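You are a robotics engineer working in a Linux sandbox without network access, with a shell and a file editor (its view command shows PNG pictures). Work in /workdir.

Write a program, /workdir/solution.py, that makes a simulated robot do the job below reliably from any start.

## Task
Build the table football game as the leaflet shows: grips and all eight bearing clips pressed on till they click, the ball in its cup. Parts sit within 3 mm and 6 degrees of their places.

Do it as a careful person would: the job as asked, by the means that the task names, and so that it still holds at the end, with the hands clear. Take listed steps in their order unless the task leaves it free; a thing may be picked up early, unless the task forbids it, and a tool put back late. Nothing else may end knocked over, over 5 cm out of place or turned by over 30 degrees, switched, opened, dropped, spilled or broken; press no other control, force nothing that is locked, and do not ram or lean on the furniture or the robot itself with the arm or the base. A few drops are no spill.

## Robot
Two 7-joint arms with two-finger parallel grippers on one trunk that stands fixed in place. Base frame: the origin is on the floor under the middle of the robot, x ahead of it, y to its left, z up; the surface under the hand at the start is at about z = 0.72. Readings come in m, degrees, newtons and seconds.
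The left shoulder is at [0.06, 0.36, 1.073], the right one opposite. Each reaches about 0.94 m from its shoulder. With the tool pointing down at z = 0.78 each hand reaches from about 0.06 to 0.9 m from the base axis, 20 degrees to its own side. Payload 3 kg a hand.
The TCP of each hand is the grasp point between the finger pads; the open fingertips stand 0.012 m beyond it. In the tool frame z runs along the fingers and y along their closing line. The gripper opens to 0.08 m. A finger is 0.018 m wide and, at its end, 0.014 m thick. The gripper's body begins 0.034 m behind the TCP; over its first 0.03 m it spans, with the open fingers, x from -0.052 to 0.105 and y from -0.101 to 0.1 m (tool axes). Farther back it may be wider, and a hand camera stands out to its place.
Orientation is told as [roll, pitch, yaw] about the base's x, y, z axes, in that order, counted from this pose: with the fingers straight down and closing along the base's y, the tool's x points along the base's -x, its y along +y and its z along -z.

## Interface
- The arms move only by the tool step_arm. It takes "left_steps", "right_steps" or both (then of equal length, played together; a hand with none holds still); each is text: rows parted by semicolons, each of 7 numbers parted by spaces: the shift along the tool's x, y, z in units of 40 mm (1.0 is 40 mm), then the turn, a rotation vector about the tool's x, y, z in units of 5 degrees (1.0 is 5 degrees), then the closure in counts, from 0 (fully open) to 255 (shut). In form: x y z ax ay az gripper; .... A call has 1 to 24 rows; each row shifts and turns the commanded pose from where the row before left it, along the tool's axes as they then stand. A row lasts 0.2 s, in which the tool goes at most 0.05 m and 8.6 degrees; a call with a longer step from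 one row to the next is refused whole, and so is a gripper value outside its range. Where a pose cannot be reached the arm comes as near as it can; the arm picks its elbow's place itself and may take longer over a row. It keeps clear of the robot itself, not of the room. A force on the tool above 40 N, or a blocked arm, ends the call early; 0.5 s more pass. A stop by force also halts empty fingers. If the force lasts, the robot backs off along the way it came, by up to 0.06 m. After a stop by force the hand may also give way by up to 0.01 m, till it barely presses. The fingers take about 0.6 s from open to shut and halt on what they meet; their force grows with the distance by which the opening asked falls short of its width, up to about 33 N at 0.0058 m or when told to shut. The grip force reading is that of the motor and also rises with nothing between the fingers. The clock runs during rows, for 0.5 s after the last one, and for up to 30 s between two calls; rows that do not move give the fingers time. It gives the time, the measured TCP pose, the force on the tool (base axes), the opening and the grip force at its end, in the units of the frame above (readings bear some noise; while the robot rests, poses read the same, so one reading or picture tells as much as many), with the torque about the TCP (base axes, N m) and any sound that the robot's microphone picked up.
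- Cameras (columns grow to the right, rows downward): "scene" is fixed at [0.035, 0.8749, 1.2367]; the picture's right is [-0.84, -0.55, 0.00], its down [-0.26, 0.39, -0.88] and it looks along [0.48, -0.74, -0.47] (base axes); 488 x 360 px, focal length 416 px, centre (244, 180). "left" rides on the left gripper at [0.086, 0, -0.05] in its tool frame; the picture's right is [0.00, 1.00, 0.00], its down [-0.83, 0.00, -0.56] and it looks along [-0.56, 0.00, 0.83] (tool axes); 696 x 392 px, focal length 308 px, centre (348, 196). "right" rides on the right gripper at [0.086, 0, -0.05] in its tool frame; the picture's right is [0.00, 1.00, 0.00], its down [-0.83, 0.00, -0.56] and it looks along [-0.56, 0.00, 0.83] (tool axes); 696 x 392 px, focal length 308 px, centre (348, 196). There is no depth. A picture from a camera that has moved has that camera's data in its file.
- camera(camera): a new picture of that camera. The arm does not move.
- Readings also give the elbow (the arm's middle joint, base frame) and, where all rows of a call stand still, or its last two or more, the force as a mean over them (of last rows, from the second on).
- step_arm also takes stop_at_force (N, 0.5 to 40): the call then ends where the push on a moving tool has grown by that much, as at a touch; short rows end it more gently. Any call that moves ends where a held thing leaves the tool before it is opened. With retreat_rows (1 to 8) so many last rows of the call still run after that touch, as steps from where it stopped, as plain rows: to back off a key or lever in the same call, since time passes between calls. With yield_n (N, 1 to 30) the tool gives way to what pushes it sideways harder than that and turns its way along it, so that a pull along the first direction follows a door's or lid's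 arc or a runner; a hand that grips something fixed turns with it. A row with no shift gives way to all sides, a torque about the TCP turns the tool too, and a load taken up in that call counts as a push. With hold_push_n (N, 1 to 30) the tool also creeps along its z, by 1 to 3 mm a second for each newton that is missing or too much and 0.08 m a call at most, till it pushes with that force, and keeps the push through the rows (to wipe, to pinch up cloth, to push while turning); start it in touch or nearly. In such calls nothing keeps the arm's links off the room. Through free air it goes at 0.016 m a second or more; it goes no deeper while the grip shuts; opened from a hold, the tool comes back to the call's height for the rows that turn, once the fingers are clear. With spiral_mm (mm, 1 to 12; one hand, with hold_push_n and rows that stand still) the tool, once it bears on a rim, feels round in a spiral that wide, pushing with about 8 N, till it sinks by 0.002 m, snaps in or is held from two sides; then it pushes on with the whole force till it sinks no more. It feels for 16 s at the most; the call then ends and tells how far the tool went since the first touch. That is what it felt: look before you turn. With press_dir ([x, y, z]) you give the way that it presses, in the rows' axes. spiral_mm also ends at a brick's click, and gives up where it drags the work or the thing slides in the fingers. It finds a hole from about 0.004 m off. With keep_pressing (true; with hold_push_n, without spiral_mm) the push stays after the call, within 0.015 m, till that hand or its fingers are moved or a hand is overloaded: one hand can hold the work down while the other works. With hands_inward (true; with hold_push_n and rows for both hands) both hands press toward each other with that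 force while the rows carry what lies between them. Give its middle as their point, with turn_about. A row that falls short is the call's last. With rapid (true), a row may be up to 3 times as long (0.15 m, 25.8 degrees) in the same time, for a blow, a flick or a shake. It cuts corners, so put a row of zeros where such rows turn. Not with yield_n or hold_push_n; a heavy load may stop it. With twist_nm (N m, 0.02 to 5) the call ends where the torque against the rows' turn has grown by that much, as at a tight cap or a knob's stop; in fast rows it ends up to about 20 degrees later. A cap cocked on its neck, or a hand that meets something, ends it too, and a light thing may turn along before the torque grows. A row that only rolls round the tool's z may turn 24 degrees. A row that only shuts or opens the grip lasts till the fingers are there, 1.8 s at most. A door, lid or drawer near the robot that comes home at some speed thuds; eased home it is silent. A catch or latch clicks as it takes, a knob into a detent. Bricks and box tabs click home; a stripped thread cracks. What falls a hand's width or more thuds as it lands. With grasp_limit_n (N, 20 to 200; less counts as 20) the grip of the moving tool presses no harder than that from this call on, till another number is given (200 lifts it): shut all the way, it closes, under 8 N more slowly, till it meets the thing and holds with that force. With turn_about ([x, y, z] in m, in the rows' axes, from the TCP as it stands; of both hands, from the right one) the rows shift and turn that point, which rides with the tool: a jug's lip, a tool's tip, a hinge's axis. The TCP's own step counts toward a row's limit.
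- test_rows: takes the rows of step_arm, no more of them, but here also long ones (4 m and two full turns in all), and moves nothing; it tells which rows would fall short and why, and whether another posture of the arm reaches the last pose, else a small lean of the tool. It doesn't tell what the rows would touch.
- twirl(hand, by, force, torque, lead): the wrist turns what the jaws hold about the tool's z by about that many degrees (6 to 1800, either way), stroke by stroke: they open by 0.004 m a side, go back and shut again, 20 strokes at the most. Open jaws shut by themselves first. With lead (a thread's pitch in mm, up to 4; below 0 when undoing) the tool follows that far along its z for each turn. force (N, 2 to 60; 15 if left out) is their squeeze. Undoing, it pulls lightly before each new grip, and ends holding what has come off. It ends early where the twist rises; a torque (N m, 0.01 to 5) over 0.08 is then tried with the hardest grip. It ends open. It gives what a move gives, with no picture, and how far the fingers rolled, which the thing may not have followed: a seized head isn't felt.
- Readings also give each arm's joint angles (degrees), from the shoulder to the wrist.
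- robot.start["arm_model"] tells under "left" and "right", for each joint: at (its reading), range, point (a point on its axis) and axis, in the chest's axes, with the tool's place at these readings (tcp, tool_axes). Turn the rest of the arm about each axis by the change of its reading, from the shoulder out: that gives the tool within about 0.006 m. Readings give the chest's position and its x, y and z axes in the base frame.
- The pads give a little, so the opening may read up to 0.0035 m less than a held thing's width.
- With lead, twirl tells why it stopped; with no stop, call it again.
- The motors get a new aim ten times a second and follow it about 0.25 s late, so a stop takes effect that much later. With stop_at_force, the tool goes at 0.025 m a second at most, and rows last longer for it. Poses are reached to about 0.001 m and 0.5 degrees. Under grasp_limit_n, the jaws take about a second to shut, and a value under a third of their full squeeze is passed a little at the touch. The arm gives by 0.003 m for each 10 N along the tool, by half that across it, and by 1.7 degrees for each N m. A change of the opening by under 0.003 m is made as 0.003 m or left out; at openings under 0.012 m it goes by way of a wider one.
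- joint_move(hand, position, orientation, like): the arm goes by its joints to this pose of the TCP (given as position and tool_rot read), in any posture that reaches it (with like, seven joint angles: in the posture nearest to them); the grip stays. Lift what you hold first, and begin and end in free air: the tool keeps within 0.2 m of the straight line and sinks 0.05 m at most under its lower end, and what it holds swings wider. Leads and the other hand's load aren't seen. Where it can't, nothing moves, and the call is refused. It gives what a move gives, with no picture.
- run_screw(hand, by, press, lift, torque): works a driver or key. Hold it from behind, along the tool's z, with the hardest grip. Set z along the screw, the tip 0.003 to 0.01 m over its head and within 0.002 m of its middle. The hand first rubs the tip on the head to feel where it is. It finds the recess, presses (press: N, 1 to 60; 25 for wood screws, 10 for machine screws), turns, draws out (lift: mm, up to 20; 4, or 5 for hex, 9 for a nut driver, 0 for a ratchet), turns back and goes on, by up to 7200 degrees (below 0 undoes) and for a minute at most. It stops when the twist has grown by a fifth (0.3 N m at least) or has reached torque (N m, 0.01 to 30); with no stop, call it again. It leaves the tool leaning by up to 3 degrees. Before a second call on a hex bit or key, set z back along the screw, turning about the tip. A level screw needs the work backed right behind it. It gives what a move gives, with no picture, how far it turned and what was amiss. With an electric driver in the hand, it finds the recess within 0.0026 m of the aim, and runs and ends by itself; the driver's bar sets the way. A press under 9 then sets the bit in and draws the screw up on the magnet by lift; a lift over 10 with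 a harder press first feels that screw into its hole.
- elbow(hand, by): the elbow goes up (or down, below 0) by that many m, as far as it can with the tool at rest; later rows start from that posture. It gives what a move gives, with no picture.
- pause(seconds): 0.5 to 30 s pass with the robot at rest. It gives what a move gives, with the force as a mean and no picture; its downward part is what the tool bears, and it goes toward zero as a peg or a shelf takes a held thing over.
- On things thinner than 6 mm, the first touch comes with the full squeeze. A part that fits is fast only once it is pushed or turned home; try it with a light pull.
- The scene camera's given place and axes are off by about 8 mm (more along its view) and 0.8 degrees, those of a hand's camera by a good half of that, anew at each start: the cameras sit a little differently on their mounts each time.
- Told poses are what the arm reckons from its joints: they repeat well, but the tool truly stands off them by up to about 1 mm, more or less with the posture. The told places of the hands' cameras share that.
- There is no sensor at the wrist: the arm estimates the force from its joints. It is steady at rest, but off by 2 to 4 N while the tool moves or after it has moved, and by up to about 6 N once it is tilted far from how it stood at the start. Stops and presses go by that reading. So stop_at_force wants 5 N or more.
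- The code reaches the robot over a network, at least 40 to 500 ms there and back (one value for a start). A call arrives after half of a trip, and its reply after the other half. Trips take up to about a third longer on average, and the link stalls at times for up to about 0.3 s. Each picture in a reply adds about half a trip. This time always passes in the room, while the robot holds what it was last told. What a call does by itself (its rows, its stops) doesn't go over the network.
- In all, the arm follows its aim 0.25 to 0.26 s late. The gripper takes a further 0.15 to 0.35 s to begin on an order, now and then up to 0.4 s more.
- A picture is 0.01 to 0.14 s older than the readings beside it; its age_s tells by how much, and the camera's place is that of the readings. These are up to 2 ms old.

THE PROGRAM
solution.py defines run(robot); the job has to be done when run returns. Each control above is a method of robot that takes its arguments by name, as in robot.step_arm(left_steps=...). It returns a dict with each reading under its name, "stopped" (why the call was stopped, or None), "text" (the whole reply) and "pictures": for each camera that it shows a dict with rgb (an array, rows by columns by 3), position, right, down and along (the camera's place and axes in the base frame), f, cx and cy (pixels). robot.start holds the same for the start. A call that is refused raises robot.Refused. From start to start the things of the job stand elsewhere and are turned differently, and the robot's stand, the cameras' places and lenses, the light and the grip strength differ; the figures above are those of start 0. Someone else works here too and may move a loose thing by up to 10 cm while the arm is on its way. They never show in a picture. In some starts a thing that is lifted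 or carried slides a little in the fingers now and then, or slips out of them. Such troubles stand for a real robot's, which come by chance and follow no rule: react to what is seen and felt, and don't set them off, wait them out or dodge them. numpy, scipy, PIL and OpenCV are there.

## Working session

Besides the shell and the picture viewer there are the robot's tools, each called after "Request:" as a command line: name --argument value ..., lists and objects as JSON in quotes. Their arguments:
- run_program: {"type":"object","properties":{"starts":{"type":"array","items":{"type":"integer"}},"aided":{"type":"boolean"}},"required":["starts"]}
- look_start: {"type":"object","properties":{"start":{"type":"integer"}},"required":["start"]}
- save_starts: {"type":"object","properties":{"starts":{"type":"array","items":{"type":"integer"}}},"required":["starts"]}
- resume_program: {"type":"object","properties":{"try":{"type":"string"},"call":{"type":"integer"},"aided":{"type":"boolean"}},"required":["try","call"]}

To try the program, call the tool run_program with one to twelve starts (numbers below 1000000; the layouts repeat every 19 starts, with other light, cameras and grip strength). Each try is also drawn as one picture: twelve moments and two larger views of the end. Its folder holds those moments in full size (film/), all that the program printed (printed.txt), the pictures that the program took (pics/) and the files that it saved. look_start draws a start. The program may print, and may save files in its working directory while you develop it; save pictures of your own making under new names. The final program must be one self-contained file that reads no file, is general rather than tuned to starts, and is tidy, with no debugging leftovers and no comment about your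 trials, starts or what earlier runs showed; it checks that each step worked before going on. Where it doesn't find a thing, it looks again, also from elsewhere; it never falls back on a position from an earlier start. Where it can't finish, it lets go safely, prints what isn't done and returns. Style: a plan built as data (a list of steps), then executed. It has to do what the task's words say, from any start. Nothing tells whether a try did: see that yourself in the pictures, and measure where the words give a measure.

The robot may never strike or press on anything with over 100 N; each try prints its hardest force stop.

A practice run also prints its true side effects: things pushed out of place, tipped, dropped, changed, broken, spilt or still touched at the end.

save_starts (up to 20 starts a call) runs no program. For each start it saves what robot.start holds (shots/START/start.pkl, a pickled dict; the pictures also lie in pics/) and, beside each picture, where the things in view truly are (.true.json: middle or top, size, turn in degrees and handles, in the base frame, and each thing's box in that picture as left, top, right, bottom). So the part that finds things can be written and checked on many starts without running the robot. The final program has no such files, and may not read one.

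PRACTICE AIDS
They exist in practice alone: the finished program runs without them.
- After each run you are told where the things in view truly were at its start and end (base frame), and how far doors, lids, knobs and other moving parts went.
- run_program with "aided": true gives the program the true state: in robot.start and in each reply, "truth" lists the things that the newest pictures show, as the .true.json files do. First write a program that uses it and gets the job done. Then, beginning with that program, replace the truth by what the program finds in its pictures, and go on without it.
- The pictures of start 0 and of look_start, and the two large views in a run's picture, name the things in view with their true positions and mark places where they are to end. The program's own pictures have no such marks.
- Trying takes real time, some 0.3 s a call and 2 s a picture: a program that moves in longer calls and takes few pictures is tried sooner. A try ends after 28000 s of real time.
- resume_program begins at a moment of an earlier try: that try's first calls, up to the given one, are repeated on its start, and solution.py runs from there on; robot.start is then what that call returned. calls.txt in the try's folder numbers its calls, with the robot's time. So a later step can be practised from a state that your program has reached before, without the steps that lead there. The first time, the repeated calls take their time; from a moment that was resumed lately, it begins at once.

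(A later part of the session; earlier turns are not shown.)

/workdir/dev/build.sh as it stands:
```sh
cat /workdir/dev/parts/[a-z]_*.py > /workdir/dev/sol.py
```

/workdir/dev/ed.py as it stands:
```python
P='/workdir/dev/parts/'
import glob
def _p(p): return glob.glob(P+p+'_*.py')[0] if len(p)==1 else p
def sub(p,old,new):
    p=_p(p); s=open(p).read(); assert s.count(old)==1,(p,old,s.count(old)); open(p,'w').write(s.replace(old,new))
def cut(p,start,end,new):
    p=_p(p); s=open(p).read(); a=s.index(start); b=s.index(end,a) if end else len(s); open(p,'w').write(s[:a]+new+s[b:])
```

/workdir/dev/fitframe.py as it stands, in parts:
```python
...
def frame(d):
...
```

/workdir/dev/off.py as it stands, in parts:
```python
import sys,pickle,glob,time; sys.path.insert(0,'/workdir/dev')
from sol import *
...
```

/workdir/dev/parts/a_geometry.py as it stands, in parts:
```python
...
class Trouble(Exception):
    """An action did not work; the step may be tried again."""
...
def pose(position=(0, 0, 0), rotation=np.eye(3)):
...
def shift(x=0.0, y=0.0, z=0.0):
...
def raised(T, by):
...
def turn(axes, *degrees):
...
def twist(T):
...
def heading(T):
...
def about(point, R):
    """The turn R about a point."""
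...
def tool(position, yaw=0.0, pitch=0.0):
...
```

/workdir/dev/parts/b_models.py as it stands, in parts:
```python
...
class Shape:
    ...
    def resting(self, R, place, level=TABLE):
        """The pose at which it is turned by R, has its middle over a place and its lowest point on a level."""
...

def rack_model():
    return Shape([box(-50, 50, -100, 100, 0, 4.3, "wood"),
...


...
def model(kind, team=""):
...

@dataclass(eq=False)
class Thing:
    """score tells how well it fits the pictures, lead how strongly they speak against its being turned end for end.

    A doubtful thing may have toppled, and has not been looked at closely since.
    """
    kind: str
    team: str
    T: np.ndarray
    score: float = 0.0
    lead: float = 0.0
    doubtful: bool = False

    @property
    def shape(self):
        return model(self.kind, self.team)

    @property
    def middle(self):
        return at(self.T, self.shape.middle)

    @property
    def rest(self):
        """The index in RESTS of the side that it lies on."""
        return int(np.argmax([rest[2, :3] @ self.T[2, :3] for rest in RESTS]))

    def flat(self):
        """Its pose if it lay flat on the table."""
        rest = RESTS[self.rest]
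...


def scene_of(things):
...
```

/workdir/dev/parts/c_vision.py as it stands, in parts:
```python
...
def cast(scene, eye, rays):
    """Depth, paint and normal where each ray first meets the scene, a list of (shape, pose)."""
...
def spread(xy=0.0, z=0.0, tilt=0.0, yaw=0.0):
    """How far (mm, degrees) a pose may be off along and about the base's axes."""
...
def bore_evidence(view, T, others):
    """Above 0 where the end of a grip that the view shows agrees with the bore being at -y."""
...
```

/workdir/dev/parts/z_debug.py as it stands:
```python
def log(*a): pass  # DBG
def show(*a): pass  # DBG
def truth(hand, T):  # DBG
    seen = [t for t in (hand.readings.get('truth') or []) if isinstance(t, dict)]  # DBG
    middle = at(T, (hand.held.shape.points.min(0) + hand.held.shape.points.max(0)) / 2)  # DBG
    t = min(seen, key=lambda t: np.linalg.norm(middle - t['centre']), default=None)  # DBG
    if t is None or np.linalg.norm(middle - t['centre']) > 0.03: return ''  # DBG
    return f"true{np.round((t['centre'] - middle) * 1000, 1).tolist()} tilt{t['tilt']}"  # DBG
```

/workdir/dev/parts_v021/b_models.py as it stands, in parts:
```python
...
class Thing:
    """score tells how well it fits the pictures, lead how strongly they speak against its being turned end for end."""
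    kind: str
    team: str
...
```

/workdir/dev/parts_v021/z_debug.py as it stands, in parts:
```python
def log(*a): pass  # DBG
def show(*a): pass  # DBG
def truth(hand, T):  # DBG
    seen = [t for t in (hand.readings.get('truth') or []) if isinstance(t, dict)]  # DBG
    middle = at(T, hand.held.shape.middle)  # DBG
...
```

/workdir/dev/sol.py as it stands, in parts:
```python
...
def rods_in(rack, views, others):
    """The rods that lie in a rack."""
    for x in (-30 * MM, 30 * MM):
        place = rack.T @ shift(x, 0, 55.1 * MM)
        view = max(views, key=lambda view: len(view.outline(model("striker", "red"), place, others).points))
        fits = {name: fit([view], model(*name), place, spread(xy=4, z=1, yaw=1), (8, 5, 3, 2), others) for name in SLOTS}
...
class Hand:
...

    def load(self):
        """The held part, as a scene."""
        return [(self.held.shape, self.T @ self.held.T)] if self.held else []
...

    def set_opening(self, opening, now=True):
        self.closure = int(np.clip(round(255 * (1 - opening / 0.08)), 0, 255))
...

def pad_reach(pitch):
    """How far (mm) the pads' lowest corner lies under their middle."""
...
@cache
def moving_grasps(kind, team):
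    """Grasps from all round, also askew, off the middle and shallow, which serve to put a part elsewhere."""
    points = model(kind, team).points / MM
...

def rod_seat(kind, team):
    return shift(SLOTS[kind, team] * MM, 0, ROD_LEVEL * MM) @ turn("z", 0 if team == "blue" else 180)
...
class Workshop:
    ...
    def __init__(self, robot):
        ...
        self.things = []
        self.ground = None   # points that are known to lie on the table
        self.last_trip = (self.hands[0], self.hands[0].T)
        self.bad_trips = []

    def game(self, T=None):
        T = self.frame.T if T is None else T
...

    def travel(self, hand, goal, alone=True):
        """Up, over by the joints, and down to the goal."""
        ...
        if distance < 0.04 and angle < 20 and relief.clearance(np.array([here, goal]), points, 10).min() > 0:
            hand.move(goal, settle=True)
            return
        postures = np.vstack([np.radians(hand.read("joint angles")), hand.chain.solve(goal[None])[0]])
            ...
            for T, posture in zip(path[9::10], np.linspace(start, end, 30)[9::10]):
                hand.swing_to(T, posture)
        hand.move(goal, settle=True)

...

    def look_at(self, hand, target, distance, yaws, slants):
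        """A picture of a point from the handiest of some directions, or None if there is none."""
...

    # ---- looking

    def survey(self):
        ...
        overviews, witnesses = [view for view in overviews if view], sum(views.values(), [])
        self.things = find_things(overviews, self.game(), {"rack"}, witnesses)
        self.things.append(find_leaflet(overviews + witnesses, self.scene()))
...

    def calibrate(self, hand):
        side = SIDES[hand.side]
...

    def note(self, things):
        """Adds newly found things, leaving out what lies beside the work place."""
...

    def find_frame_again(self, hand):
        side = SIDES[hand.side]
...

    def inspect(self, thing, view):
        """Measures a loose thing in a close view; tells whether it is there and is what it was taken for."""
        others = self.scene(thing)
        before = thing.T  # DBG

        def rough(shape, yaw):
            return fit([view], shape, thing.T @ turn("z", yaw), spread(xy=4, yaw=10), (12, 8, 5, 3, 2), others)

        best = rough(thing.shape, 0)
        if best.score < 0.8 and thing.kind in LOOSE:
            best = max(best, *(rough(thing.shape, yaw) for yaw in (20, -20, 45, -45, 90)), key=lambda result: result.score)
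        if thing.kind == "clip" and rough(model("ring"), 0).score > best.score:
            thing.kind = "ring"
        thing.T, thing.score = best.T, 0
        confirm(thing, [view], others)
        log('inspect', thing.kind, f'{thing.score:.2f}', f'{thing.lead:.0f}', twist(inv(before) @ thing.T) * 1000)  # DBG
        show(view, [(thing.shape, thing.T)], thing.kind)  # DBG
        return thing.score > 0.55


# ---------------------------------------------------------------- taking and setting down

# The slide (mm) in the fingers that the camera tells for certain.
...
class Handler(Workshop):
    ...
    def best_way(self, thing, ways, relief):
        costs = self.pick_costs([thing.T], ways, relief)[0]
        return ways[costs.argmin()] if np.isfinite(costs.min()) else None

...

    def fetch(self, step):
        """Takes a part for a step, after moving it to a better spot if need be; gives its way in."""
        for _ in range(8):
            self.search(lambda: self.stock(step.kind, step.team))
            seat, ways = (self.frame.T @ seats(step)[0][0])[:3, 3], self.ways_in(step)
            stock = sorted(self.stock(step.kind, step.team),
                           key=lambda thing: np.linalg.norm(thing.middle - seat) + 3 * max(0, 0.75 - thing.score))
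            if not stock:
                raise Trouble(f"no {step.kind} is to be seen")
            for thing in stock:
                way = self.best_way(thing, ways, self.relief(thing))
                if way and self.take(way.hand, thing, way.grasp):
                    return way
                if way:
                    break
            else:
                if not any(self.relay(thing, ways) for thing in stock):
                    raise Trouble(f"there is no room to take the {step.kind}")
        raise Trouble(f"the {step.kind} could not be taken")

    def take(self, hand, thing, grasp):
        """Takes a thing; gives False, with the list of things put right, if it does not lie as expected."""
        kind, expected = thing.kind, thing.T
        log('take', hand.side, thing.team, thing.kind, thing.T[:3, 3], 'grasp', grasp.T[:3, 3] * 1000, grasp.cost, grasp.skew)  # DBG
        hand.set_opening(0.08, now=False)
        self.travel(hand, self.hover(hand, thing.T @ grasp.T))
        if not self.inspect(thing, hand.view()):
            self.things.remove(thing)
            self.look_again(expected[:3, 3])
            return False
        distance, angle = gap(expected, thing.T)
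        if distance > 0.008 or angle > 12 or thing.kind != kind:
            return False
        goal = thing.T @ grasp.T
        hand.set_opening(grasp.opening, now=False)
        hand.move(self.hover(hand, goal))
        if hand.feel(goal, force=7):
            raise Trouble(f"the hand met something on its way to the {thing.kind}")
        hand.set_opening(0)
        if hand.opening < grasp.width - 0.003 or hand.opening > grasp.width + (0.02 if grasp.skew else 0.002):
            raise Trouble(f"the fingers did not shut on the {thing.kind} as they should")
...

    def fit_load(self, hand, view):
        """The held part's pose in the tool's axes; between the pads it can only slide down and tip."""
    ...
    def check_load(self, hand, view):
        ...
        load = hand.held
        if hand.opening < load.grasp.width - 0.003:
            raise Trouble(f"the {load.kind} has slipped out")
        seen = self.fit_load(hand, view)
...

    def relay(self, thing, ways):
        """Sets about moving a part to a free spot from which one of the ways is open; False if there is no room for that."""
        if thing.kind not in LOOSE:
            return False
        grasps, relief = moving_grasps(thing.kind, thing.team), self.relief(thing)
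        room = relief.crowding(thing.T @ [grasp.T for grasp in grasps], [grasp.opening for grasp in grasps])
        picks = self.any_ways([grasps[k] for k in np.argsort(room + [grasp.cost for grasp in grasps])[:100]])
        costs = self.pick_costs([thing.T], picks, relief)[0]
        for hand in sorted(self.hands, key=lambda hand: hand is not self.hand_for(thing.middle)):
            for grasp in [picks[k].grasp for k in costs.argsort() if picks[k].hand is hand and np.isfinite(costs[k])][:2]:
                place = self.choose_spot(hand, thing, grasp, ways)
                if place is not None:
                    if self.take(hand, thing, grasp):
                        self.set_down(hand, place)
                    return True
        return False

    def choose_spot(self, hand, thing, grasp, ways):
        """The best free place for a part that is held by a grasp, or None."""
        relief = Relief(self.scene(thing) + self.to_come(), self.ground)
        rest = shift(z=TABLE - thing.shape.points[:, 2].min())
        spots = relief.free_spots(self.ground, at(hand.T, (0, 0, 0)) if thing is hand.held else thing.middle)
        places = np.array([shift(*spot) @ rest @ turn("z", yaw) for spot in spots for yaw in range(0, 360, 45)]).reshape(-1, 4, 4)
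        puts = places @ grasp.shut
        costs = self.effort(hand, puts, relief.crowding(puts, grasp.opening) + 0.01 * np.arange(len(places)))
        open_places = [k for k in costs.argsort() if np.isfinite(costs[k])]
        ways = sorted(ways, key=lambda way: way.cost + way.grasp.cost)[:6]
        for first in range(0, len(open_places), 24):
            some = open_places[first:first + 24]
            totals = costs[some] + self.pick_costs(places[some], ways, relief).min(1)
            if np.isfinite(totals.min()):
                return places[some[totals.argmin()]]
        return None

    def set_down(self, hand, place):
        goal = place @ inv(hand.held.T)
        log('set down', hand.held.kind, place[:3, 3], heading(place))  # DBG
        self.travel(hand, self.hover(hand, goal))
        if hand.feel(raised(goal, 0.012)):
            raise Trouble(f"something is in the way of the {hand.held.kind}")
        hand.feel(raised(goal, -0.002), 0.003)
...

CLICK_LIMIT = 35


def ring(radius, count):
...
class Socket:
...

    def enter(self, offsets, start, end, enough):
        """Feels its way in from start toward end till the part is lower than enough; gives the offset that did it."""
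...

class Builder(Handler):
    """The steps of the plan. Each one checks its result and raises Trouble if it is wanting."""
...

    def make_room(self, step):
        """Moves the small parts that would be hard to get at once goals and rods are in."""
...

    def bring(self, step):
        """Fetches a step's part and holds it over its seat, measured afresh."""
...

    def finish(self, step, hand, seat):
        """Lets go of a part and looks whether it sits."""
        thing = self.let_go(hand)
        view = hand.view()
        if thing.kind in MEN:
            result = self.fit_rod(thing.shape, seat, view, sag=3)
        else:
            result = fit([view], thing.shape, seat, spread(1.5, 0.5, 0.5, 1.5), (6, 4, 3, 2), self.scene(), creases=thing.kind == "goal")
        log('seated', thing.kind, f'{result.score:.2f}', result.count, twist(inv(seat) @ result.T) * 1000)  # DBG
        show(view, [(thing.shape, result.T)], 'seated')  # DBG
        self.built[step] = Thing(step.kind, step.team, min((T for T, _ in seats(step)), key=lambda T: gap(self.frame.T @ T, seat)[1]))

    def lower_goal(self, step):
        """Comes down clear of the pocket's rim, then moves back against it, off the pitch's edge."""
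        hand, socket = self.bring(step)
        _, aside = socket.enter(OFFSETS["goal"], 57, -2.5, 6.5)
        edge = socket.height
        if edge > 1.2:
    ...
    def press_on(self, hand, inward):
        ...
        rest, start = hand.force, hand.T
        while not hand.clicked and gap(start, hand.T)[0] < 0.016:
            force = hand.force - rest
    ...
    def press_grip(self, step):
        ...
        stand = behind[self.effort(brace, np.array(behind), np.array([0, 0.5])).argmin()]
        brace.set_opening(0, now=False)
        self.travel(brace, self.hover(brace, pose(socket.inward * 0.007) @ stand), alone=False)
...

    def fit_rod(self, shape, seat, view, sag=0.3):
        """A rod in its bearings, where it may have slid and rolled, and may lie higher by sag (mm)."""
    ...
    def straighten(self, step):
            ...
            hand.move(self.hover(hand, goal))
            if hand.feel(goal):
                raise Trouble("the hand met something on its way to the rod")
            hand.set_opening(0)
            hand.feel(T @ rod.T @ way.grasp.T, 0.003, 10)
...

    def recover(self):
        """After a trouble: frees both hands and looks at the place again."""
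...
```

```bash
cd /workdir; cat > /tmp/e1.py <<'EOF'
import sys; sys.path.insert(0,'/workdir/dev')
from ed import *
sub('b','''    def flat(self):
        """Its pose if it lay flat on the table."""''','''    @property
    def upright(self):
        """Whether it lies the way up in which it is built in."""
        return self.T[2, 2] > 0.8

    def flat(self):
        """Its pose if it lay flat on the table."""''')
cut('f','@dataclass(eq=False)\nclass Grasp:','def pad_reach','''@dataclass(eq=False)
class Grasp:
    """The tool's pose in the part's axes before (T) and after the fingers shut, which may turn the part.

    leave is how the part is turned, but for its heading, when it is set down again.
    """
    T: np.ndarray
    shut: np.ndarray
    leave: np.ndarray
    width: float
    opening: float
    cost: float


def grasp_at(point, yaw, pitch, width, play=12, roll=0, skew=0, cost=0.0, axes=np.eye(4), tip=0):
    """The pads' middle lies at a point (mm) of some axes of the part, whose z is up.

    A pitch above 0 raises the camera. The hand tips by tip degrees before it sets the part down.
    """
    T = tool(np.multiply(point, MM), yaw + skew, pitch) @ turn("x", roll) @ shift(z=-PAD)
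    leave = turn("zy", -yaw, tip) @ pose(rotation=axes[:3, :3].T)
    return Grasp(axes @ T, axes @ turn("z", -skew) @ T, leave, width * MM, min(80, width + play) * MM,
                 cost + (abs(pitch) + abs(roll) + abs(skew)) / 25)


''')
cut('f','@cache\ndef moving_grasps','def rod_seat','''def sides(kind, team, rest):
    """For each way round that a resting part can be pinched: the hand's yaw, level axes in the part's middle,
    and the part's length, width and height (mm) as that hand has them."""
    shape = model(kind, team)
    open_on_top = kind == "goal" and rest in (4, 5)
    for yaw in range(0, 360, 180 if open_on_top else 90):
        yield yaw, pose(shape.middle) @ inv(RESTS[rest]), *np.ptp(at(turn("z", -yaw) @ RESTS[rest], shape.points), axis=0) / MM


@cache
def moving_grasps(kind, team, rest):
    """Grasps from all round, also askew, off the middle and shallow, which serve to put a part elsewhere."""
    grasps, off_middle = [], (0, 3, -3) if kind == "ball" else (0, 7, -7)
    for (yaw, axes, length, width, height), skew, pitch, aside, up in product(
            sides(kind, team, rest), (0, 11, -11, 22, -22, 33, -33, 45), (0, 10, 20, 30, 42, -15), off_middle, (0, 5)):
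        play = width * (np.cos(skew * DEG) - 1) + length * abs(np.sin(skew * DEG)) + 10
        point = at(turn("z", yaw + skew), (aside, 0, max(pad_reach(pitch) + 3.5, height - 7.5) + up - height / 2))
        cost = 0.5 * (width > length) + (abs(aside) + up) / 8
        grasps.append(grasp_at(point, yaw, pitch, width, play, skew=skew, cost=cost, axes=axes))
    return grasps


@cache
def turning_grasps(kind, team, rest):
    """Slanting grasps at a toppled part's top edge. Slanted the other way, they set it on a side that is nearer upright."""
    grasps, shape, bare_table = [], model(kind, team), Relief([])
    slants = [pair[::way] for pair in ((52, -36), (47, -31), (47, -26), (41, -33)) for way in (1, -1)]
    for (yaw, axes, length, width, height), (pick, put) in product(sides(kind, team, rest), slants):
        inset = 8 if kind == "goal" else 3
        point = at(turn("z", yaw), (np.sign(pick) * (length / 2 - inset), 0, height / 2 - inset))
        grasp = grasp_at(point, yaw, pick, width, cost=(put < pick) * -0.5 + (90 - abs(put - pick)) / 10, axes=axes, tip=put - pick)
        place = shape.resting(grasp.leave, (0.5, 0))
        nearer = kind == "grip" or place[2, 2] > RESTS[rest][2, 2] + 0.5
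        if nearer and np.isfinite(bare_table.crowding((place @ grasp.T)[None], grasp.opening)[0]):
            grasps.append(grasp)
    return grasps


def rod_grasps(rod):
    """From above, whichever way the men point. They swing down once the rod hangs in a rack."""
    axes = turn("y", np.arctan2(rod.T[2, 0], rod.T[2, 2]) / DEG)
    return [grasp_at((0, y, 4.5), yaw, 0, 6, play, roll, cost=abs(y) / 50, axes=axes)
            for y, yaw, play, roll in product((0, 20, -20, 42, -42, 76, -76, 100, -100), (90, -90), (16, 9), (0, 10, -10))
            if all(abs(y - man) > 19 for man in MEN[rod.kind])]


''')
EOF
python /tmp/e1.py; sh dev/build.sh; export OMP_NUM_THREADS=1; cat > /tmp/t1.py <<'EOF'
import sys; sys.path.insert(0,'/workdir/dev')
from off import *
for kind,team,rests in (('clip','',range(1,6)),('goal','red',range(1,6)),('grip','red',(1,2))):
    for r in rests:
        gs=turning_grasps(kind,team,r); out=[]
        for g in gs:
            T=model(kind,team).resting(RESTS[r],(0.5,0)); t=Thing(kind,team,model(kind,team).resting(g.leave,(0.5,0)))
            c=Relief([]).crowding((T@g.T)[None],g.opening)[0]
            rel=(T@g.T); pitch=np.degrees(np.arcsin(rel[2,0]))
            out.append(f'{pitch:.0f}>{np.degrees(np.arcsin((t.T@g.T)[2,0])):.0f} r{t.rest} c{c:.1f} w{g.width*1000:.0f}')
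        print(kind,r,len(gs),' | '.join(out))
rod=Thing('keeper','red',shift(.5,0,TABLE+.0068)@turn('z',30)@turn('y',87))
for g in rod_grasps(rod)[:3]: print((rod.T@g.T)[:3].round(3), (g.leave@g.T)[:3,2].round(3))
EOF
python /tmp/t1.py
```

```text
clip 1 5 -31>47 r0 cinf w26 | -26>47 r0 c0.3 w26 | -33>41 r0 cinf w26 | 47>-31 r0 c0.3 w26 | 47>-26 r0 c0.3 w26
clip 2 5 47>-31 r0 c0.3 w26 | 47>-26 r0 c0.3 w26 | -31>47 r0 cinf w26 | -26>47 r0 c0.3 w26 | -33>41 r0 cinf w26
clip 3 5 47>-31 r0 c0.0 w19 | 47>-26 r0 c0.0 w19 | -31>47 r0 c0.3 w19 | -26>47 r0 c0.0 w19 | -33>41 r0 c1.3 w19
clip 4 5 -31>47 r0 c0.3 w19 | -26>47 r0 c0.0 w19 | -33>41 r0 c1.3 w19 | 47>-31 r0 c0.0 w19 | 47>-26 r0 c0.0 w19
clip 5 24 -36>52 r3 cinf w19 | 47>-31 r4 c0.3 w19 | -31>47 r3 cinf w19 | 47>-26 r4 c0.3 w19 | -26>47 r3 c0.3 w19 | 41>-33 r4 c0.0 w19 | -33>41 r3 cinf w19 | 47>-31 r2 c0.3 w26 | -31>47 r1 cinf w26 | 47>-26 r2 c0.3 w26 | -26>47 r1 c0.3 w26 | -33>41 r1 cinf w26 | -36>52 r4 cinf w19 | 47>-31 r3 c0.3 w19 | -31>47 r4 cinf w19 | 47>-26 r3 c0.3 w19 | -26>47 r4 c0.3 w19 | 41>-33 r3 c0.0 w19 | -33>41 r4 cinf w19 | 47>-31 r1 c0.3 w26 | -31>47 r2 cinf w26 | 47>-26 r1 c0.3 w26 | -26>47 r2 c0.3 w26 | -33>41 r2 cinf w26
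goal 1 8 -36>52 r0 c0.0 w33 | -31>47 r0 c0.0 w33 | -26>47 r0 c0.0 w33 | -33>41 r0 c0.0 w33 | 52>-36 r0 c0.0 w33 | 47>-31 r0 c0.0 w33 | 47>-26 r0 c0.0 w33 | 41>-33 r0 c0.0 w33
goal 2 8 52>-36 r0 c0.0 w33 | 47>-31 r0 c0.0 w33 | 47>-26 r0 c0.0 w33 | 41>-33 r0 c0.0 w33 | -36>52 r0 c0.0 w33 | -31>47 r0 c0.0 w33 | -26>47 r0 c0.0 w33 | -33>41 r0 c0.0 w33
goal 3 8 52>-36 r0 c0.3 w58 | 47>-31 r0 c0.0 w58 | 47>-26 r0 c0.0 w58 | 41>-33 r0 c0.0 w58 | -36>52 r0 cinf w58 | -31>47 r0 c0.3 w58 | -26>47 r0 c0.0 w58 | -33>41 r0 c1.3 w58
goal 4 8 -36>52 r0 cinf w58 | -31>47 r0 c0.3 w58 | -26>47 r0 c0.0 w58 | -33>41 r0 c1.3 w58 | 52>-36 r0 c0.3 w58 | 47>-31 r0 c0.0 w58 | 47>-26 r0 c0.0 w58 | 41>-33 r0 c0.0 w58
goal 5 14 -36>52 r3 c0.0 w58 | 47>-31 r4 c0.0 w58 | -31>47 r3 c0.0 w58 | 47>-26 r4 c0.0 w58 | -26>47 r3 c0.0 w58 | 41>-33 r4 c0.0 w58 | -33>41 r3 c0.0 w58 | -36>52 r4 c0.0 w58 | 47>-31 r3 c0.0 w58 | -31>47 r4 c0.0 w58 | 47>-26 r3 c0.0 w58 | -26>47 r4 c0.0 w58 | 41>-33 r3 c0.0 w58 | -33>41 r4 c0.0 w58
grip 1 28 -36>52 r3 c0.0 w20 | 47>-31 r4 c0.0 w20 | -31>47 r3 c0.0 w20 | 47>-26 r4 c0.0 w20 | -26>47 r3 c0.0 w20 | 41>-33 r4 c0.0 w20 | -33>41 r3 c0.0 w20 | -36>52 r0 c0.0 w20 | 47>-31 r5 c0.0 w20 | -31>47 r0 c0.0 w20 | 47>-26 r5 c0.0 w20 | -26>47 r0 c0.0 w20 | 41>-33 r5 c0.0 w20 | -33>41 r0 c0.0 w20 | -36>52 r4 c0.0 w20 | 47>-31 r3 c0.0 w20 | -31>47 r4 c0.0 w20 | 47>-26 r3 c0.0 w20 | -26>47 r4 c0.0 w20 | 41>-33 r3 c0.0 w20 | -33>41 r4 c0.0 w20 | -36>52 r5 c0.0 w20 | 47>-31 r0 c0.0 w20 | -31>47 r5 c0.0 w20 | 47>-26 r0 c0.0 w20 | -26>47 r5 c0.0 w20 | 41>-33 r0 c0.0 w20 | -33>41 r5 c0.0 w20
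grip 2 28 -36>52 r3 c0.0 w20 | 47>-31 r4 c0.0 w20 | -31>47 r3 c0.0 w20 | 47>-26 r4 c0.0 w20 | -26>47 r3 c0.0 w20 | 41>-33 r4 c0.0 w20 | -33>41 r3 c0.0 w20 | -36>52 r5 c0.0 w20 | 47>-31 r0 c0.0 w20 | -31>47 r5 c0.0 w20 | 47>-26 r0 c0.0 w20 | -26>47 r5 c0.0 w20 | 41>-33 r0 c0.0 w20 | -33>41 r5 c0.0 w20 | -36>52 r4 c0.0 w20 | 47>-31 r3 c0.0 w20 | -31>47 r4 c0.0 w20 | 47>-26 r3 c0.0 w20 | -26>47 r4 c0.0 w20 | 41>-33 r3 c0.0 w20 | -33>41 r4 c0.0 w20 | -36>52 r0 c0.0 w20 | 47>-31 r5 c0.0 w20 | -31>47 r0 c0.0 w20 | 47>-26 r5 c0.0 w20 | -26>47 r0 c0.0 w20 | 41>-33 r5 c0.0 w20 | -33>41 r0 c0.0 w20
[[ 0.5   -0.866 -0.     0.49 ]
 [-0.866 -0.5    0.     0.017]
 [-0.    -0.    -1.     0.734]] [ 0.  0. -1.]
[[ 0.5   -0.853  0.15   0.49 ]
 [-0.866 -0.492  0.087  0.017]
 [-0.    -0.174 -0.985  0.734]] [ 0.    -0.174 -0.985]
[[ 0.5   -0.853 -0.15   0.49 ]
 [-0.866 -0.492 -0.087  0.018]
 [-0.     0.174 -0.985  0.734]] [ 0.     0.174 -0.985]
```

```bash
cd /workdir; grep -h '# load' runs/021_*/trace.txt | sed 's/.*load \([a-z]*\).* w\([0-9.]*\) .*/\1 \2/' | awk '{k=$1; if(!(k in n)){mn[k]=99}; n[k]++; if($2<mn[k])mn[k]=$2; if($2>mx[k])mx[k]=$2} END{for(k in n)print k,n[k],mn[k],mx[k]}'; grep -h '# load clip' runs/021_*/trace.txt | sed 's/.* w\([0-9.]*\) .*/\1/' | sort -n | uniq -c | tr '\n' ' '; python - <<'EOF'
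import json,glob
f=glob.glob('/workdir/shots/0/pics/*scene*.true.json')[0]
d=json.load(open(f)); print(str(d)[:1500])
EOF
```

```text
clip 229 18.2 31.2
ball 22 17.5 18.5
striker 48 5.2 5.6
goal 50 33.1 58.0
grip 162 19.2 57.4
keeper 48 5.0 5.6
     27 18.2      21 18.3      85 18.4      49 18.5      29 18.6       2 25.2       5 25.5       5 25.6       1 25.8       1 28.8       2 30.0       1 31.0       1 31.2 {'time_s': 0.0, 'things': [{'name': 'table football frame', 'centre': [0.498, 0.045, 0.763], 'size': [0.201, 0.346, 0.086], 'yaw': -91.0, 'tilt': 0, 'foot_top_z': [0.72, 0.806], 'box': [199, 133, 352, 220]}, {'name': 'keeper rod', 'centre': [0.54, -0.338, 0.763], 'size': [0.063, 0.013, 0.272], 'yaw': 90.0, 'tilt': 90, 'foot_top_z': [0.732, 0.795], 'box': [301, 108, 337, 134]}, {'name': 'striker rod', 'centre': [0.6, -0.338, 0.763], 'size': [0.063, 0.013, 0.272], 'yaw': -90.0, 'tilt': 90, 'foot_top_z': [0.732, 0.795], 'box': [284, 105, 322, 130]}, {'name': 'red goal', 'centre': [0.587, -0.155, 0.744], 'size': [0.058, 0.033, 0.048], 'yaw': 88.0, 'tilt': 0, 'foot_top_z': [0.72, 0.768], 'box': [272, 133, 291, 147]}, {'name': 'striker rod', 'centre': [0.54, 0.358, 0.763], 'size': [0.063, 0.013, 0.272], 'yaw': 90.0, 'tilt': 90, 'foot_top_z': [0.732, 0.795], 'box': [130, 188, 222, 253]}, {'name': 'keeper rod', 'centre': [0.6, 0.358, 0.763], 'size': [0.063, 0.013, 0.272], 'yaw': -90.0, 'tilt': 90, 'foot_top_z': [0.732, 0.795], 'box': [108, 182, 201, 243]}, {'name': 'blue goal', 'centre': [0.391, 0.344, 0.744], 'size': [0.058, 0.033, 0.048], 'yaw': 151.0, 'tilt': 0, 'foot_top_z': [0.72, 0.768], 'box': [231, 231, 261, 271]}, {'name': 'game ball', 'centre': [0.695, 0.374, 0.73], 'size': [0.02, 0.02, 0.02], 'yaw': 124.0, 'tilt': 0, 'foot_top_z': [0.72, 0.74], 'box': [120, 212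, 129, 221]}, {'name': 'rod grip', 'centre': [0.448, -0.315, 0.73], 'size': [0.02, 0.02, 0.056], 'yaw': 137.0, 'ti
```

```bash
cd /workdir; cat > /tmp/e2.py <<'EOF'
import sys; sys.path.insert(0,'/workdir/dev')
from ed import *
# models
sub('b','''    """score tells how well it fits the pictures, lead how strongly they speak against its being turned end for end.

    A doubtful thing may have toppled, and has not been looked at closely since.
    """
''','''    """score tells how well it fits the pictures, lead how strongly they speak against its being turned end for end."""
''')
sub('b','''    doubtful: bool = False

''','''
    @property
    def name(self):
        return self.kind, self.team

''')
# hand
sub('e','''    def load(self):
        """The held part, as a scene."""''','''    @property
    def slipped(self):
        return bool(self.held) and self.opening < self.held.grasp.width - 0.004

    def load(self):
        """The held part, as a scene."""''')
sub('e','''    def set_opening(self, opening, now=True):''','''    def approach(self, goal):
        """Slowly through a narrow place. A single touch may be noise in the force."""
        if self.feel(goal, force=8) and self.feel(goal, force=8):
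            raise Trouble(f"the {self.side} hand has met something")

    def set_opening(self, opening, now=True):''')
# shop
sub('g','''        self.ground = None   # points that are known to lie on the table
''','''        self.ground = None   # points that are known to lie on the table
        self.edge = 0.0      # how far ahead the table begins
        self.fallen = set()  # names of parts that may lie in any way
        self.disproved = []  # places where a close look found nothing
''')
cut('g','    def look_at(self','    # ---- looking','''    def hidden(self, thing, T):
        """The share of a thing that other things hide from the camera of a hand at T."""
        eye = (T @ CAMERA)[:3, 3]
        return (cast(self.scene(thing), eye, at(thing.T, thing.shape.points) - eye)[0] < 0.97).mean()

    def look_at(self, hand, target, distances, yaws, slants, subject=None):
        """A picture of a point from the handiest of some directions, or None if there is none."""
        poses = np.array([gazing(np.array(target), *way) for way in product(np.atleast_1d(distances), yaws, slants)])
        clear = self.relief().clearance(poses, self.bulk(hand), 20) > 0.03
        room = np.where(clear, 0.08 * np.arange(len(poses)), np.inf)
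        if subject:
            room[clear] += [3 * self.hidden(subject, T) for T in poses[clear]]
        cost = self.effort(hand, poses, room, lift=0)
        if cost.min() > 6:
            return None
        if not hand.held:
            hand.set_opening(0.08, now=False)
        self.travel(hand, poses[cost.argmin()])
        return hand.view()

''')
cut('g','        self.things = find_things(overviews, self.game(), {"rack"}, witnesses)','    def calibrate(self','''        self.edge = find_edge(overviews + witnesses, self.frame)
        log('edge', self.edge)  # DBG
        self.things = []
        self.note(find_things(overviews, self.game(), {"rack"}, witnesses))
        self.things.append(find_leaflet(overviews + witnesses, self.scene()))
        self.note(find_things(overviews, self.scene(), LOOSE, witnesses))
        self.search(lambda: all(self.missing(name) <= 0 for name in STOCK))

''')
cut('g','    def note(self','    def find_frame_again','''    def plausible(self, thing):
        """Whether a find lies on the work place and is no mistake that has been made before."""
        racks = [rack.T[1, 3] for rack in self.stock(("rack", ""))]
        middle = np.mean(racks) if len(racks) == 2 else self.frame.T[1, 3]
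        x, y, _ = thing.middle
        again = thing.score < 0.75 and any(np.linalg.norm(thing.middle - place) < 0.015 for place in self.disproved)
        return self.edge - 0.005 < x < 1.0 and abs(y - middle) < 0.58 and not again and (thing.kind != "rack" or len(racks) < 2)

    def note(self, things):
        for thing in sorted(things, key=lambda thing: -thing.score):
            if self.plausible(thing):
                self.things.append(thing)
        log('noted', ' '.join(f'{t.team[:1]}{t.kind}:{t.score:.2f}@{t.T[0,3]*1000:.0f},{t.T[1,3]*1000:.0f}' + ('' if t in self.things else '(no)') for t in things))  # DBG
        if self.ground is None or not self.built:
            sure = [self.frame] + [thing for thing in self.things if thing.kind in ("rack", *LOOSE) and thing.score > 0.7]
            self.ground = np.vstack([at(thing.T, thing.shape.points) for thing in sure] + ([] if self.ground is None else [self.ground]))
            self.ground[:, 0] = np.maximum(self.ground[:, 0], self.edge + 0.04)

    def stock(self, name, least=0.5):
        return [thing for thing in self.things if thing.name == name and thing.score > least]

    def missing(self, name):
        """How many parts of a name are not accounted for."""
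        return STOCK[name] - len(self.stock(name, 0.7)) - sum(part.name == name for part in self.built.values())

    def search(self, enough, turn_by=0):
        """Looks the table over, piece by piece, till there is enough."""
        ahead, aside = self.frame.T[:2, 3]
        for x, y in product((0, -0.2, 0.2), (0.2, -0.2, 0.42, -0.42, 0)):
            if enough():
                return
            self.look_again((ahead + x, aside + y), turn_by)

    def look_again(self, point, turn_by=0):
        """Brings the list of things up to date around a point."""
        hand = self.hand_for(point)
        side = SIDES[hand.side]
        views = [self.look_at(hand, (*point[:2], TABLE), 0.3, [side * (yaw + turn_by) for yaw in yaws], (15, 25, 5, 35, 45))
                 for yaws in ((-90, -70, -110), (0, 20, -20))]
        views = [view for view in views if view]
        for view in views:  # DBG
            show(view, self.scene(), 'again')  # DBG
        results = [self.fit_frame(view) for view in views]
        if any(result.count > 300 and result.score < 0.5 for result in results):
            self.find_frame_again(hand)
        for thing in [thing for thing in self.things if thing.kind != "leaflet"]:
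            if confirm(thing, views, self.scene(thing)) < 0.4:
                log('gone', thing.kind, thing.T[:3, 3], thing.score)  # DBG
                self.things.remove(thing)
        for name in sorted(self.fallen):
            for _ in range(self.missing(name)):
                thing = find_fallen(views, self.scene(), *name)
                if not thing or not self.plausible(thing):
                    break
                self.examine(thing)
        self.note(find_things(views, self.scene(), {"rack"}))
        found = find_things(views, self.scene(), LOOSE)
        self.note(found)
        for thing in found:
            if self.fallen and thing in self.things and thing.kind != "ring":
                self.examine(thing)

    def examine(self, thing):
        """Looks closely, from all round, at a part that may lie in any way, and lists what is there in its place."""
        hand, size = self.hand_for(thing.middle), np.ptp(thing.shape.points)
        self.things = [other for other in self.things if other is not thing and not (other.kind in LOOSE and overlaps(other, [thing]))]
        self.things.append(thing)
        views = [self.look_at(hand, thing.middle, np.add((0.13, 0.18), size / 2), SIDES[hand.side] * np.add(yaw, (0, 22, -22)), (45, 33, 20), thing)
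                 for yaw in (-160, -80, 0, 75)]
        self.things.remove(thing)
        views = [view for view in views if view]
        found = find_fallen(views, self.scene(), *thing.name)
        log('examined', thing.name, thing.middle, thing.rest, len(views), '->', *((found.middle, found.rest, found.score, found.lead, tilt_truth(hand, found)) if found else ()))  # DBG
        for view in views:  # DBG
            show(view, scene_of([found or thing]), f'exam{views.index(view)}')  # DBG
        if found:
            self.things.append(found)
        else:
            self.disproved.append(thing.middle)

''')
cut('g','    def inspect(self','','''    def inspect(self, thing, view):
        """Measures a loose thing in a close view; tells whether it is there and is what it was taken for."""
        others = self.scene(thing)
        before = thing.T  # DBG

        def rough(shape, T):
            return fit([view], shape, T, spread(xy=4, yaw=10), (12, 8, 5, 3, 2), others, pose(thing.middle))

        best = rough(thing.shape, thing.T)
        if best.score < 0.8 and thing.kind in LOOSE:
            turned = [rough(thing.shape, about(thing.middle, turn("z", yaw)) @ thing.T) for yaw in (20, -20, 45, -45, 90)]
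            best = max(best, *turned, key=lambda result: result.score)
        if thing.kind == "clip":
            ring = rough(model("ring"), shift(*thing.middle[:2], TABLE))
            if ring.score > best.score:
                thing.kind, best = "ring", ring
        thing.T, thing.score = best.T, 0
        confirm(thing, [view], others)
        log('inspect', thing.kind, f'{thing.score:.2f}', f'{thing.lead:.0f}', twist(inv(before) @ thing.T) * 1000)  # DBG
        show(view, [(thing.shape, thing.T)], thing.kind)  # DBG
        return thing.score > 0.55
''')
# handling
cut('h','    def fetch(self','    def fit_load','''    def fetch(self, step):
        """Takes a part for a step, after standing it up or moving it to a better spot if need be; gives its way in."""
        name = step.kind, step.team
        for _ in range(10):
            self.search(lambda: self.stock(name))
            if not self.stock(name):
                self.fallen.add(name)
                self.search(lambda: self.stock(name), turn_by=60)
            seat, ways = (self.frame.T @ seats(step)[0][0])[:3, 3], self.ways_in(step)
            stock = sorted(self.stock(name), key=lambda thing: np.linalg.norm(thing.middle - seat) + 3 * max(0, 0.75 - thing.score))
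            if not stock:
                raise Trouble(f"no {step.kind} is to be seen")
            for thing in stock:
                way = self.best_way(thing, ways, self.relief(thing))
                if way and self.take(way.hand, thing, way.grasp):
                    return way
                if way:
                    break
            else:
                if not any(self.relay(thing, ways) for thing in stock):
                    raise Trouble(f"there is no room to take the {step.kind}")
        raise Trouble(f"the {step.kind} could not be taken")

    def take(self, hand, thing, grasp):
        """Takes a thing; gives False, with the list of things put right, if it does not lie as expected."""
        kind, expected, middle = thing.kind, thing.T, thing.middle
        log('take', hand.side, thing.team, thing.kind, thing.T[:3, 3], 'grasp', grasp.T[:3, 3] * 1000, grasp.cost, gap(grasp.T, grasp.shut)[1])  # DBG
        hover, view = self.hover(hand, thing.T @ grasp.T), None
        if self.hidden(thing, hover) > 0.35:
            view = self.look_at(hand, middle, (0.17, 0.22), heading(hover @ DOWN) + np.array([0, 45, -45, 90, -90, 180]), (25, 10), thing)
        if not view:
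            hand.set_opening(0.08, now=False)
            self.travel(hand, hover)
        if not self.inspect(thing, view or hand.view()):
            self.things.remove(thing)
            self.disproved.append(middle)
            self.look_again(middle)
            return False
        if np.linalg.norm(thing.middle - middle) > 0.008 or gap(expected, thing.T)[1] > 12 or thing.kind != kind:
            return False
        goal = thing.T @ grasp.T
        hand.set_opening(grasp.opening, now=False)
        self.travel(hand, self.hover(hand, goal), settle=False)
        hand.approach(goal)
        hand.set_opening(0)
        if not grasp.width - 0.004 < hand.opening < max(grasp.width + 0.002, grasp.opening - 0.009):
            raise Trouble(f"the fingers did not shut on the {kind} as they should")
        T = inv(grasp.shut)
        T[:3, 3] += (at(inv(hand.T), thing.middle) - at(T, thing.shape.middle)) * [1, 0, 1]
        self.things.remove(thing)
        hand.held = Load(kind, thing.team, T, thing.score, thing.lead, grasp, T, thing.T)
        view = hand.view()
        hand.held.seen = self.fit_load(hand, view)
        if kind == "grip" and thing.upright:
            hand.held.lead += 2 * bore_evidence(view, hand.T @ hand.held.seen, [])
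            log('bore', thing.lead, hand.held.lead)  # DBG
            if hand.held.lead < 0:
                self.things.append(self.let_go(hand))
                confirm(self.things[-1], [], [])
                return False
        hand.move(self.hover(hand, goal))
        return True

''')
sub('h','''        costs = self.pick_costs([thing.T], ways, relief)[0]
        return ways[costs.argmin()] if np.isfinite(costs.min()) else None''','''        costs = self.pick_costs([thing.T], ways, relief)[0]
        return ways[costs.argmin()] if thing.upright and np.isfinite(costs.min()) else None''')
sub('h','''        if hand.opening < load.grasp.width - 0.003:
            raise''','''        if hand.slipped:
            raise''')
cut('h','    def relay(self','','''    def relay(self, thing, ways):
        """Sets about turning a part toward upright, or moving it to a spot from which one of the ways is open.

        Gives False if there is no room for that.
        """
        if thing.kind in MEN:
            options = [(rod_grasps(thing), [])]
        elif thing.rest == 0:
            options = [(moving_grasps(*thing.name, 0), ways)]
        else:
            turning = turning_grasps(*thing.name, thing.rest)
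            options = [(turning, []), (moving_grasps(*thing.name, thing.rest), self.any_ways(turning))]
        relief = self.relief(thing)
        for grasps, next_ways in options:
            room = relief.crowding(thing.T @ [grasp.T for grasp in grasps], [grasp.opening for grasp in grasps])
            picks = self.any_ways([grasps[k] for k in np.argsort(room + [grasp.cost for grasp in grasps])[:100]])
            costs = self.pick_costs([thing.T], picks, relief)[0]
            for hand in sorted(self.hands, key=lambda hand: hand is not self.hand_for(thing.middle)):
                for grasp in [picks[k].grasp for k in costs.argsort() if picks[k].hand is hand and np.isfinite(costs[k])][:2]:
                    place = self.choose_spot(hand, thing, grasp, next_ways)
                    if place is not None:
                        if self.take(hand, thing, grasp):
                            self.set_down(hand, place)
                        return True
        return False

    def choose_spot(self, hand, thing, grasp, ways):
        """The best free place for a part that is held by a grasp, or None. A rod's place is in a rack."""
        relief = Relief(self.scene(thing) + self.to_come(), self.ground)
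        if thing.kind in MEN:
            slots = [slot for rack in self.stock(("rack", "")) for slot in rack.T @ RACK_SLOTS
                     if not any(rod.kind in MEN and rod is not thing and gap(slot, rod.T)[0] < 0.03 for rod in self.things)]
            places = [slot @ turn("z", yaw) @ grasp.leave for slot in slots for yaw in range(0, 360, 90)]
            places = [T for T in places if any(abs(T[:3, 1] @ slot[:3, 1]) > 0.9 and gap(slot, T)[0] < 0.01 for slot in slots)]
        else:
            spots = relief.free_spots(self.ground, hand.T[:3, 3] if thing is hand.held else thing.middle)
            places = [thing.shape.resting(turn("z", yaw) @ grasp.leave, spot) for spot in spots for yaw in range(0, 360, 45)]
        places = np.reshape(places, (-1, 4, 4))
        puts = places @ grasp.shut
        costs = self.effort(hand, puts, relief.crowding(puts, grasp.opening) + 0.01 * np.arange(len(places)))
        open_places = [k for k in costs.argsort() if np.isfinite(costs[k])]
        ways = sorted(ways, key=lambda way: way.cost + way.grasp.cost)[:6]
        for first in range(0, len(open_places), 24):
            some = open_places[first:first + 24]
            totals = costs[some] + (self.pick_costs(places[some], ways, relief).min(1) if ways else 0)
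            if np.isfinite(totals.min()):
                return places[some[totals.argmin()]]
        return None

    def set_down(self, hand, place):
        goal = place @ inv(hand.held.T)
        log('set down', hand.held.kind, place[:3, 3], heading(place))  # DBG
        self.travel(hand, self.hover(hand, goal))
        hand.approach(raised(goal, 0.012))
        hand.feel(raised(goal, -0.003), 0.003)
        if hand.slipped:
            raise Trouble(f"the {hand.held.kind} has slipped out")
        thing = self.let_go(hand)
        thing.T = place
        if thing.name in self.fallen or thing.kind in MEN:
            self.examine(thing)
        else:
            self.things.append(thing)
            self.inspect(thing, hand.view())
''')
sub('h','''            places = [slot @ turn("z", yaw) @ grasp.leave for slot in slots for yaw in range(0, 360, 90)]
            places = [T for T in places if any(abs(T[:3, 1] @ slot[:3, 1]) > 0.9 and gap(slot, T)[0] < 0.01 for slot in slots)]
''','''            places = [slot @ turn("z", yaw) @ grasp.leave for slot in slots for yaw in range(0, 360, 90)
                      if abs((turn("z", yaw) @ grasp.leave)[1, 1]) > 0.9]
''')
sub('b','''def rack_model():''','''RACK_SLOTS = np.array([shift(x * MM, 0, 55.1 * MM) for x in (-30, 30)])


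def rack_model():''')
sub('d','''    for x in (-30 * MM, 30 * MM):
        place = rack.T @ shift(x, 0, 55.1 * MM)
''','''    for place in rack.T @ RACK_SLOTS:
''')
sub('g','def travel(self, hand, goal, alone=True):','def travel(self, hand, goal, alone=True, settle=True):')
sub('g','''            hand.move(goal, settle=True)
            return''','''            hand.move(goal, settle=settle)
            return''')
sub('g','''                hand.swing_to(T, posture)
        hand.move(goal, settle=True)''','''                hand.swing_to(T, posture)
        hand.move(goal, settle=settle)''')
EOF
python /tmp/e2.py
```

```text
(no output)
```

```bash
cd /workdir; cat > /tmp/e3.py <<'EOF'
import sys; sys.path.insert(0,'/workdir/dev')
from ed import *
sub('f','turn("zy", -yaw, tip)','turn("zyz", -yaw, tip, yaw)')
sub('h','''for slot in slots for yaw in range(0, 360, 90)
                      if abs((turn("z", yaw) @ grasp.leave)[1, 1]) > 0.9]''','''for slot in slots for yaw in (0, 180)]''')
cut('i','    def enter(self','class Builder','''    def enter(self, offsets, start, end, enough, after_miss=lambda: None):
        """Feels its way in from start toward end till the part is lower than enough; gives the offset that did it."""
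        hand = self.hand
        for offset in offsets:
            hand.feel(self.tool(*offset, start))
            hand.feel(self.tool(*offset, end), 0.002)
            if hand.slipped:
                raise Trouble(f"the {hand.held.kind} has slipped out")
            log('enter', offset, f'h{self.height:.1f}', (inv(self.seat @ self.axes) @ hand.T @ hand.held.T)[:2, 3] * 1000)  # DBG
            if self.height < enough:
                return offset
            start = min(start, self.height + 8)
            hand.move(self.tool(*offset, start))
            after_miss()
        raise Trouble(f"the {hand.held.kind} does not go in")


''')
cut('i','    def make_room(self','    def bring(self','''    def make_room(self, step=None):
        """Stands up the small parts that have toppled, and moves those that would be hard to get at once goals and rods are in."""
        settled = set()
        for _ in range(40):
            thing = next((thing for thing in self.things if thing.kind in ("clip", "grip", "ball")
                          and thing.score > 0.55 and thing not in settled), None)
            if not thing:
                return
            ways = self.any_ways(building_grasps(thing.kind))
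            fixed = [other for other in self.things if other.kind in ("rack", "leaflet", "ring")]
            relief = Relief(scene_of(fixed) + self.game() + self.to_come(), np.vstack([self.ground, thing.middle]))
            if self.best_way(thing, ways, relief) or not self.relay(thing, ways):
                settled.add(thing)

''')
cut('i','    def finish(self','    def lower_goal','''    def finish(self, step, hand, seat):
        """Lets go of a part and makes sure that it sits; a part that has clicked does."""
        thing = self.let_go(hand)
        if not hand.clicked:
            view = hand.view()
            if thing.kind in MEN:
                result = self.fit_rod(thing.shape, seat, view, sag=3)
            else:
                result = fit([view], thing.shape, seat, spread(1.5, 0.5, 0.5, 1.5), (6, 4, 3, 2), self.scene(), creases=thing.kind == "goal")
            log('seated', thing.kind, f'{result.score:.2f}', result.count, twist(inv(seat) @ result.T) * 1000)  # DBG
            show(view, [(thing.shape, result.T)], 'seated')  # DBG
            if result.score < SEATED.get(thing.kind, 0.55) or abs(result.T[2, 3] - seat[2, 3]) > 0.004:
                self.fallen.add(thing.name)
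                raise Trouble(f"the {thing.kind} is not seen in its seat")
        self.built[step] = Thing(*thing.name, min((T for T, _ in seats(step)), key=lambda T: gap(self.frame.T @ T, seat)[1]))

''')
sub('i','''CLICK_LIMIT = 35
''','''CLICK_LIMIT = 35
SEATED = {"goal": 0.35}
''')
sub('i','gap(start, hand.T)[0] < 0.016','gap(start, hand.T)[0] < 0.022')
cut('i','''        brace.set_opening(0, now=False)''','    def fit_rod','''        clear = pose(socket.inward * 0.007) @ stand

        def take_stand():
            brace.aim = brace.T
            brace.approach(stand)

        brace.set_opening(0, now=False)
        self.travel(brace, self.hover(brace, clear), alone=False)
        brace.approach(clear)
        take_stand()
        hand.approach(socket.tool(0, 0, BORE + 6))
        socket.enter(OFFSETS["grip"], BORE + 6, -6, 12, take_stand)
        self.press_on(hand, socket.inward)
        home = self.frame.T @ seats(step)[0][0]
        hand.move(socket.tool(0, 0, 0), settle=True)
        brace.aim = brace.T
        brace.move(clear, self.hover(brace, clear))
        if not hand.clicked:
            raise Trouble("the grip did not click")
        hand.feel(socket.tool(0, 0, (socket.seat - home)[:3, 3] @ socket.inward / MM))
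        self.finish(step, hand, home)

''')
sub('i','''            if hand.feel(goal):
                raise Trouble("the hand met something on its way to the rod")
''','''            hand.approach(goal)
''')
cut('i','    def recover(self','','''    def free_hands(self):
        """Lifts both hands clear and sets down what they hold."""
        for hand in self.hands:
            if hand.held:
                self.fallen.add(hand.held.name)
            if hand.slipped:
                hand.held = None
            if not hand.held and not hand.parked:
                hand.set_opening(min(0.08, hand.opening + 0.008))
            if at(hand.aim, self.bulk(hand))[:, 2].min() < SAFE_LEVEL:
                hand.feel(self.hover(hand, hand.aim), force=15)
        for hand in self.hands:
            load = hand.held
            if load:
                place = self.choose_spot(hand, load, load.grasp, [])
                self.set_down(hand, load.home if place is None else place)

    def recover(self):
        """After a trouble: frees the hands, looks at the place again and picks up what has fallen."""
        hand = self.last_trip[0]
        where = hand.T[:3, 3]
        if not hand.slipped:
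            self.bad_trips.append(self.last_trip)
        self.free_hands()
        self.look_again(where)
        if self.fallen:
            self.search(lambda: all(self.missing(name) <= 0 for name in self.fallen), where)
            self.make_room()


''')
cut('g','    def search(self','    def look_again','''    def search(self, enough, start=None, turn_by=0):
        """Looks the table over, piece by piece and outward from a point, till there is enough."""
        start = self.frame.T[:3, 3] if start is None else start
        points = self.frame.T[:2, 3] + list(product((0, -0.2, 0.2), (0.2, -0.2, 0.42, -0.42, 0)))
        for point in sorted(points, key=lambda point: np.linalg.norm(point - start[:2])):
            if enough():
                return
            self.look_again(point, turn_by)

''')
open('/workdir/dev/parts/z_debug.py','a').write('''def tilt_truth(hand, thing):  # DBG
    seen = [t for t in (hand.readings.get('truth') or []) if isinstance(t, dict)]  # DBG
    middle = at(thing.T, (thing.shape.points.min(0) + thing.shape.points.max(0)) / 2)  # DBG
    t = min(seen, key=lambda t: np.linalg.norm(middle - t['centre']), default=None)  # DBG
    if t is None: return ''  # DBG
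    return f"| {t['name']} true{np.round((t['centre'] - middle) * 1000, 1).tolist()} tilt{t['tilt']} h{(t['foot_top_z'][1] - t['foot_top_z'][0]) * 1000:.0f}"  # DBG
''')
EOF
python /tmp/e3.py; sh dev/build.sh; grep -n 'stock(\|doubtful\|\.skew\|- 0.003' dev/sol.py | cut -c1-170
```

```text
1379:        racks = [rack.T[1, 3] for rack in self.stock(("rack", ""))]
1395:    def stock(self, name, least=0.5):
1400:        return STOCK[name] - len(self.stock(name, 0.7)) - sum(part.name == name for part in self.built.values())
1583:            self.search(lambda: self.stock(name))
1584:            if not self.stock(name):
1586:                self.search(lambda: self.stock(name), turn_by=60)
1588:            stock = sorted(self.stock(name), key=lambda thing: np.linalg.norm(thing.middle - seat) + 3 * max(0, 0.75 - thing.score))
1702:            slots = [slot for rack in self.stock(("rack", "")) for slot in rack.T @ RACK_SLOTS
```

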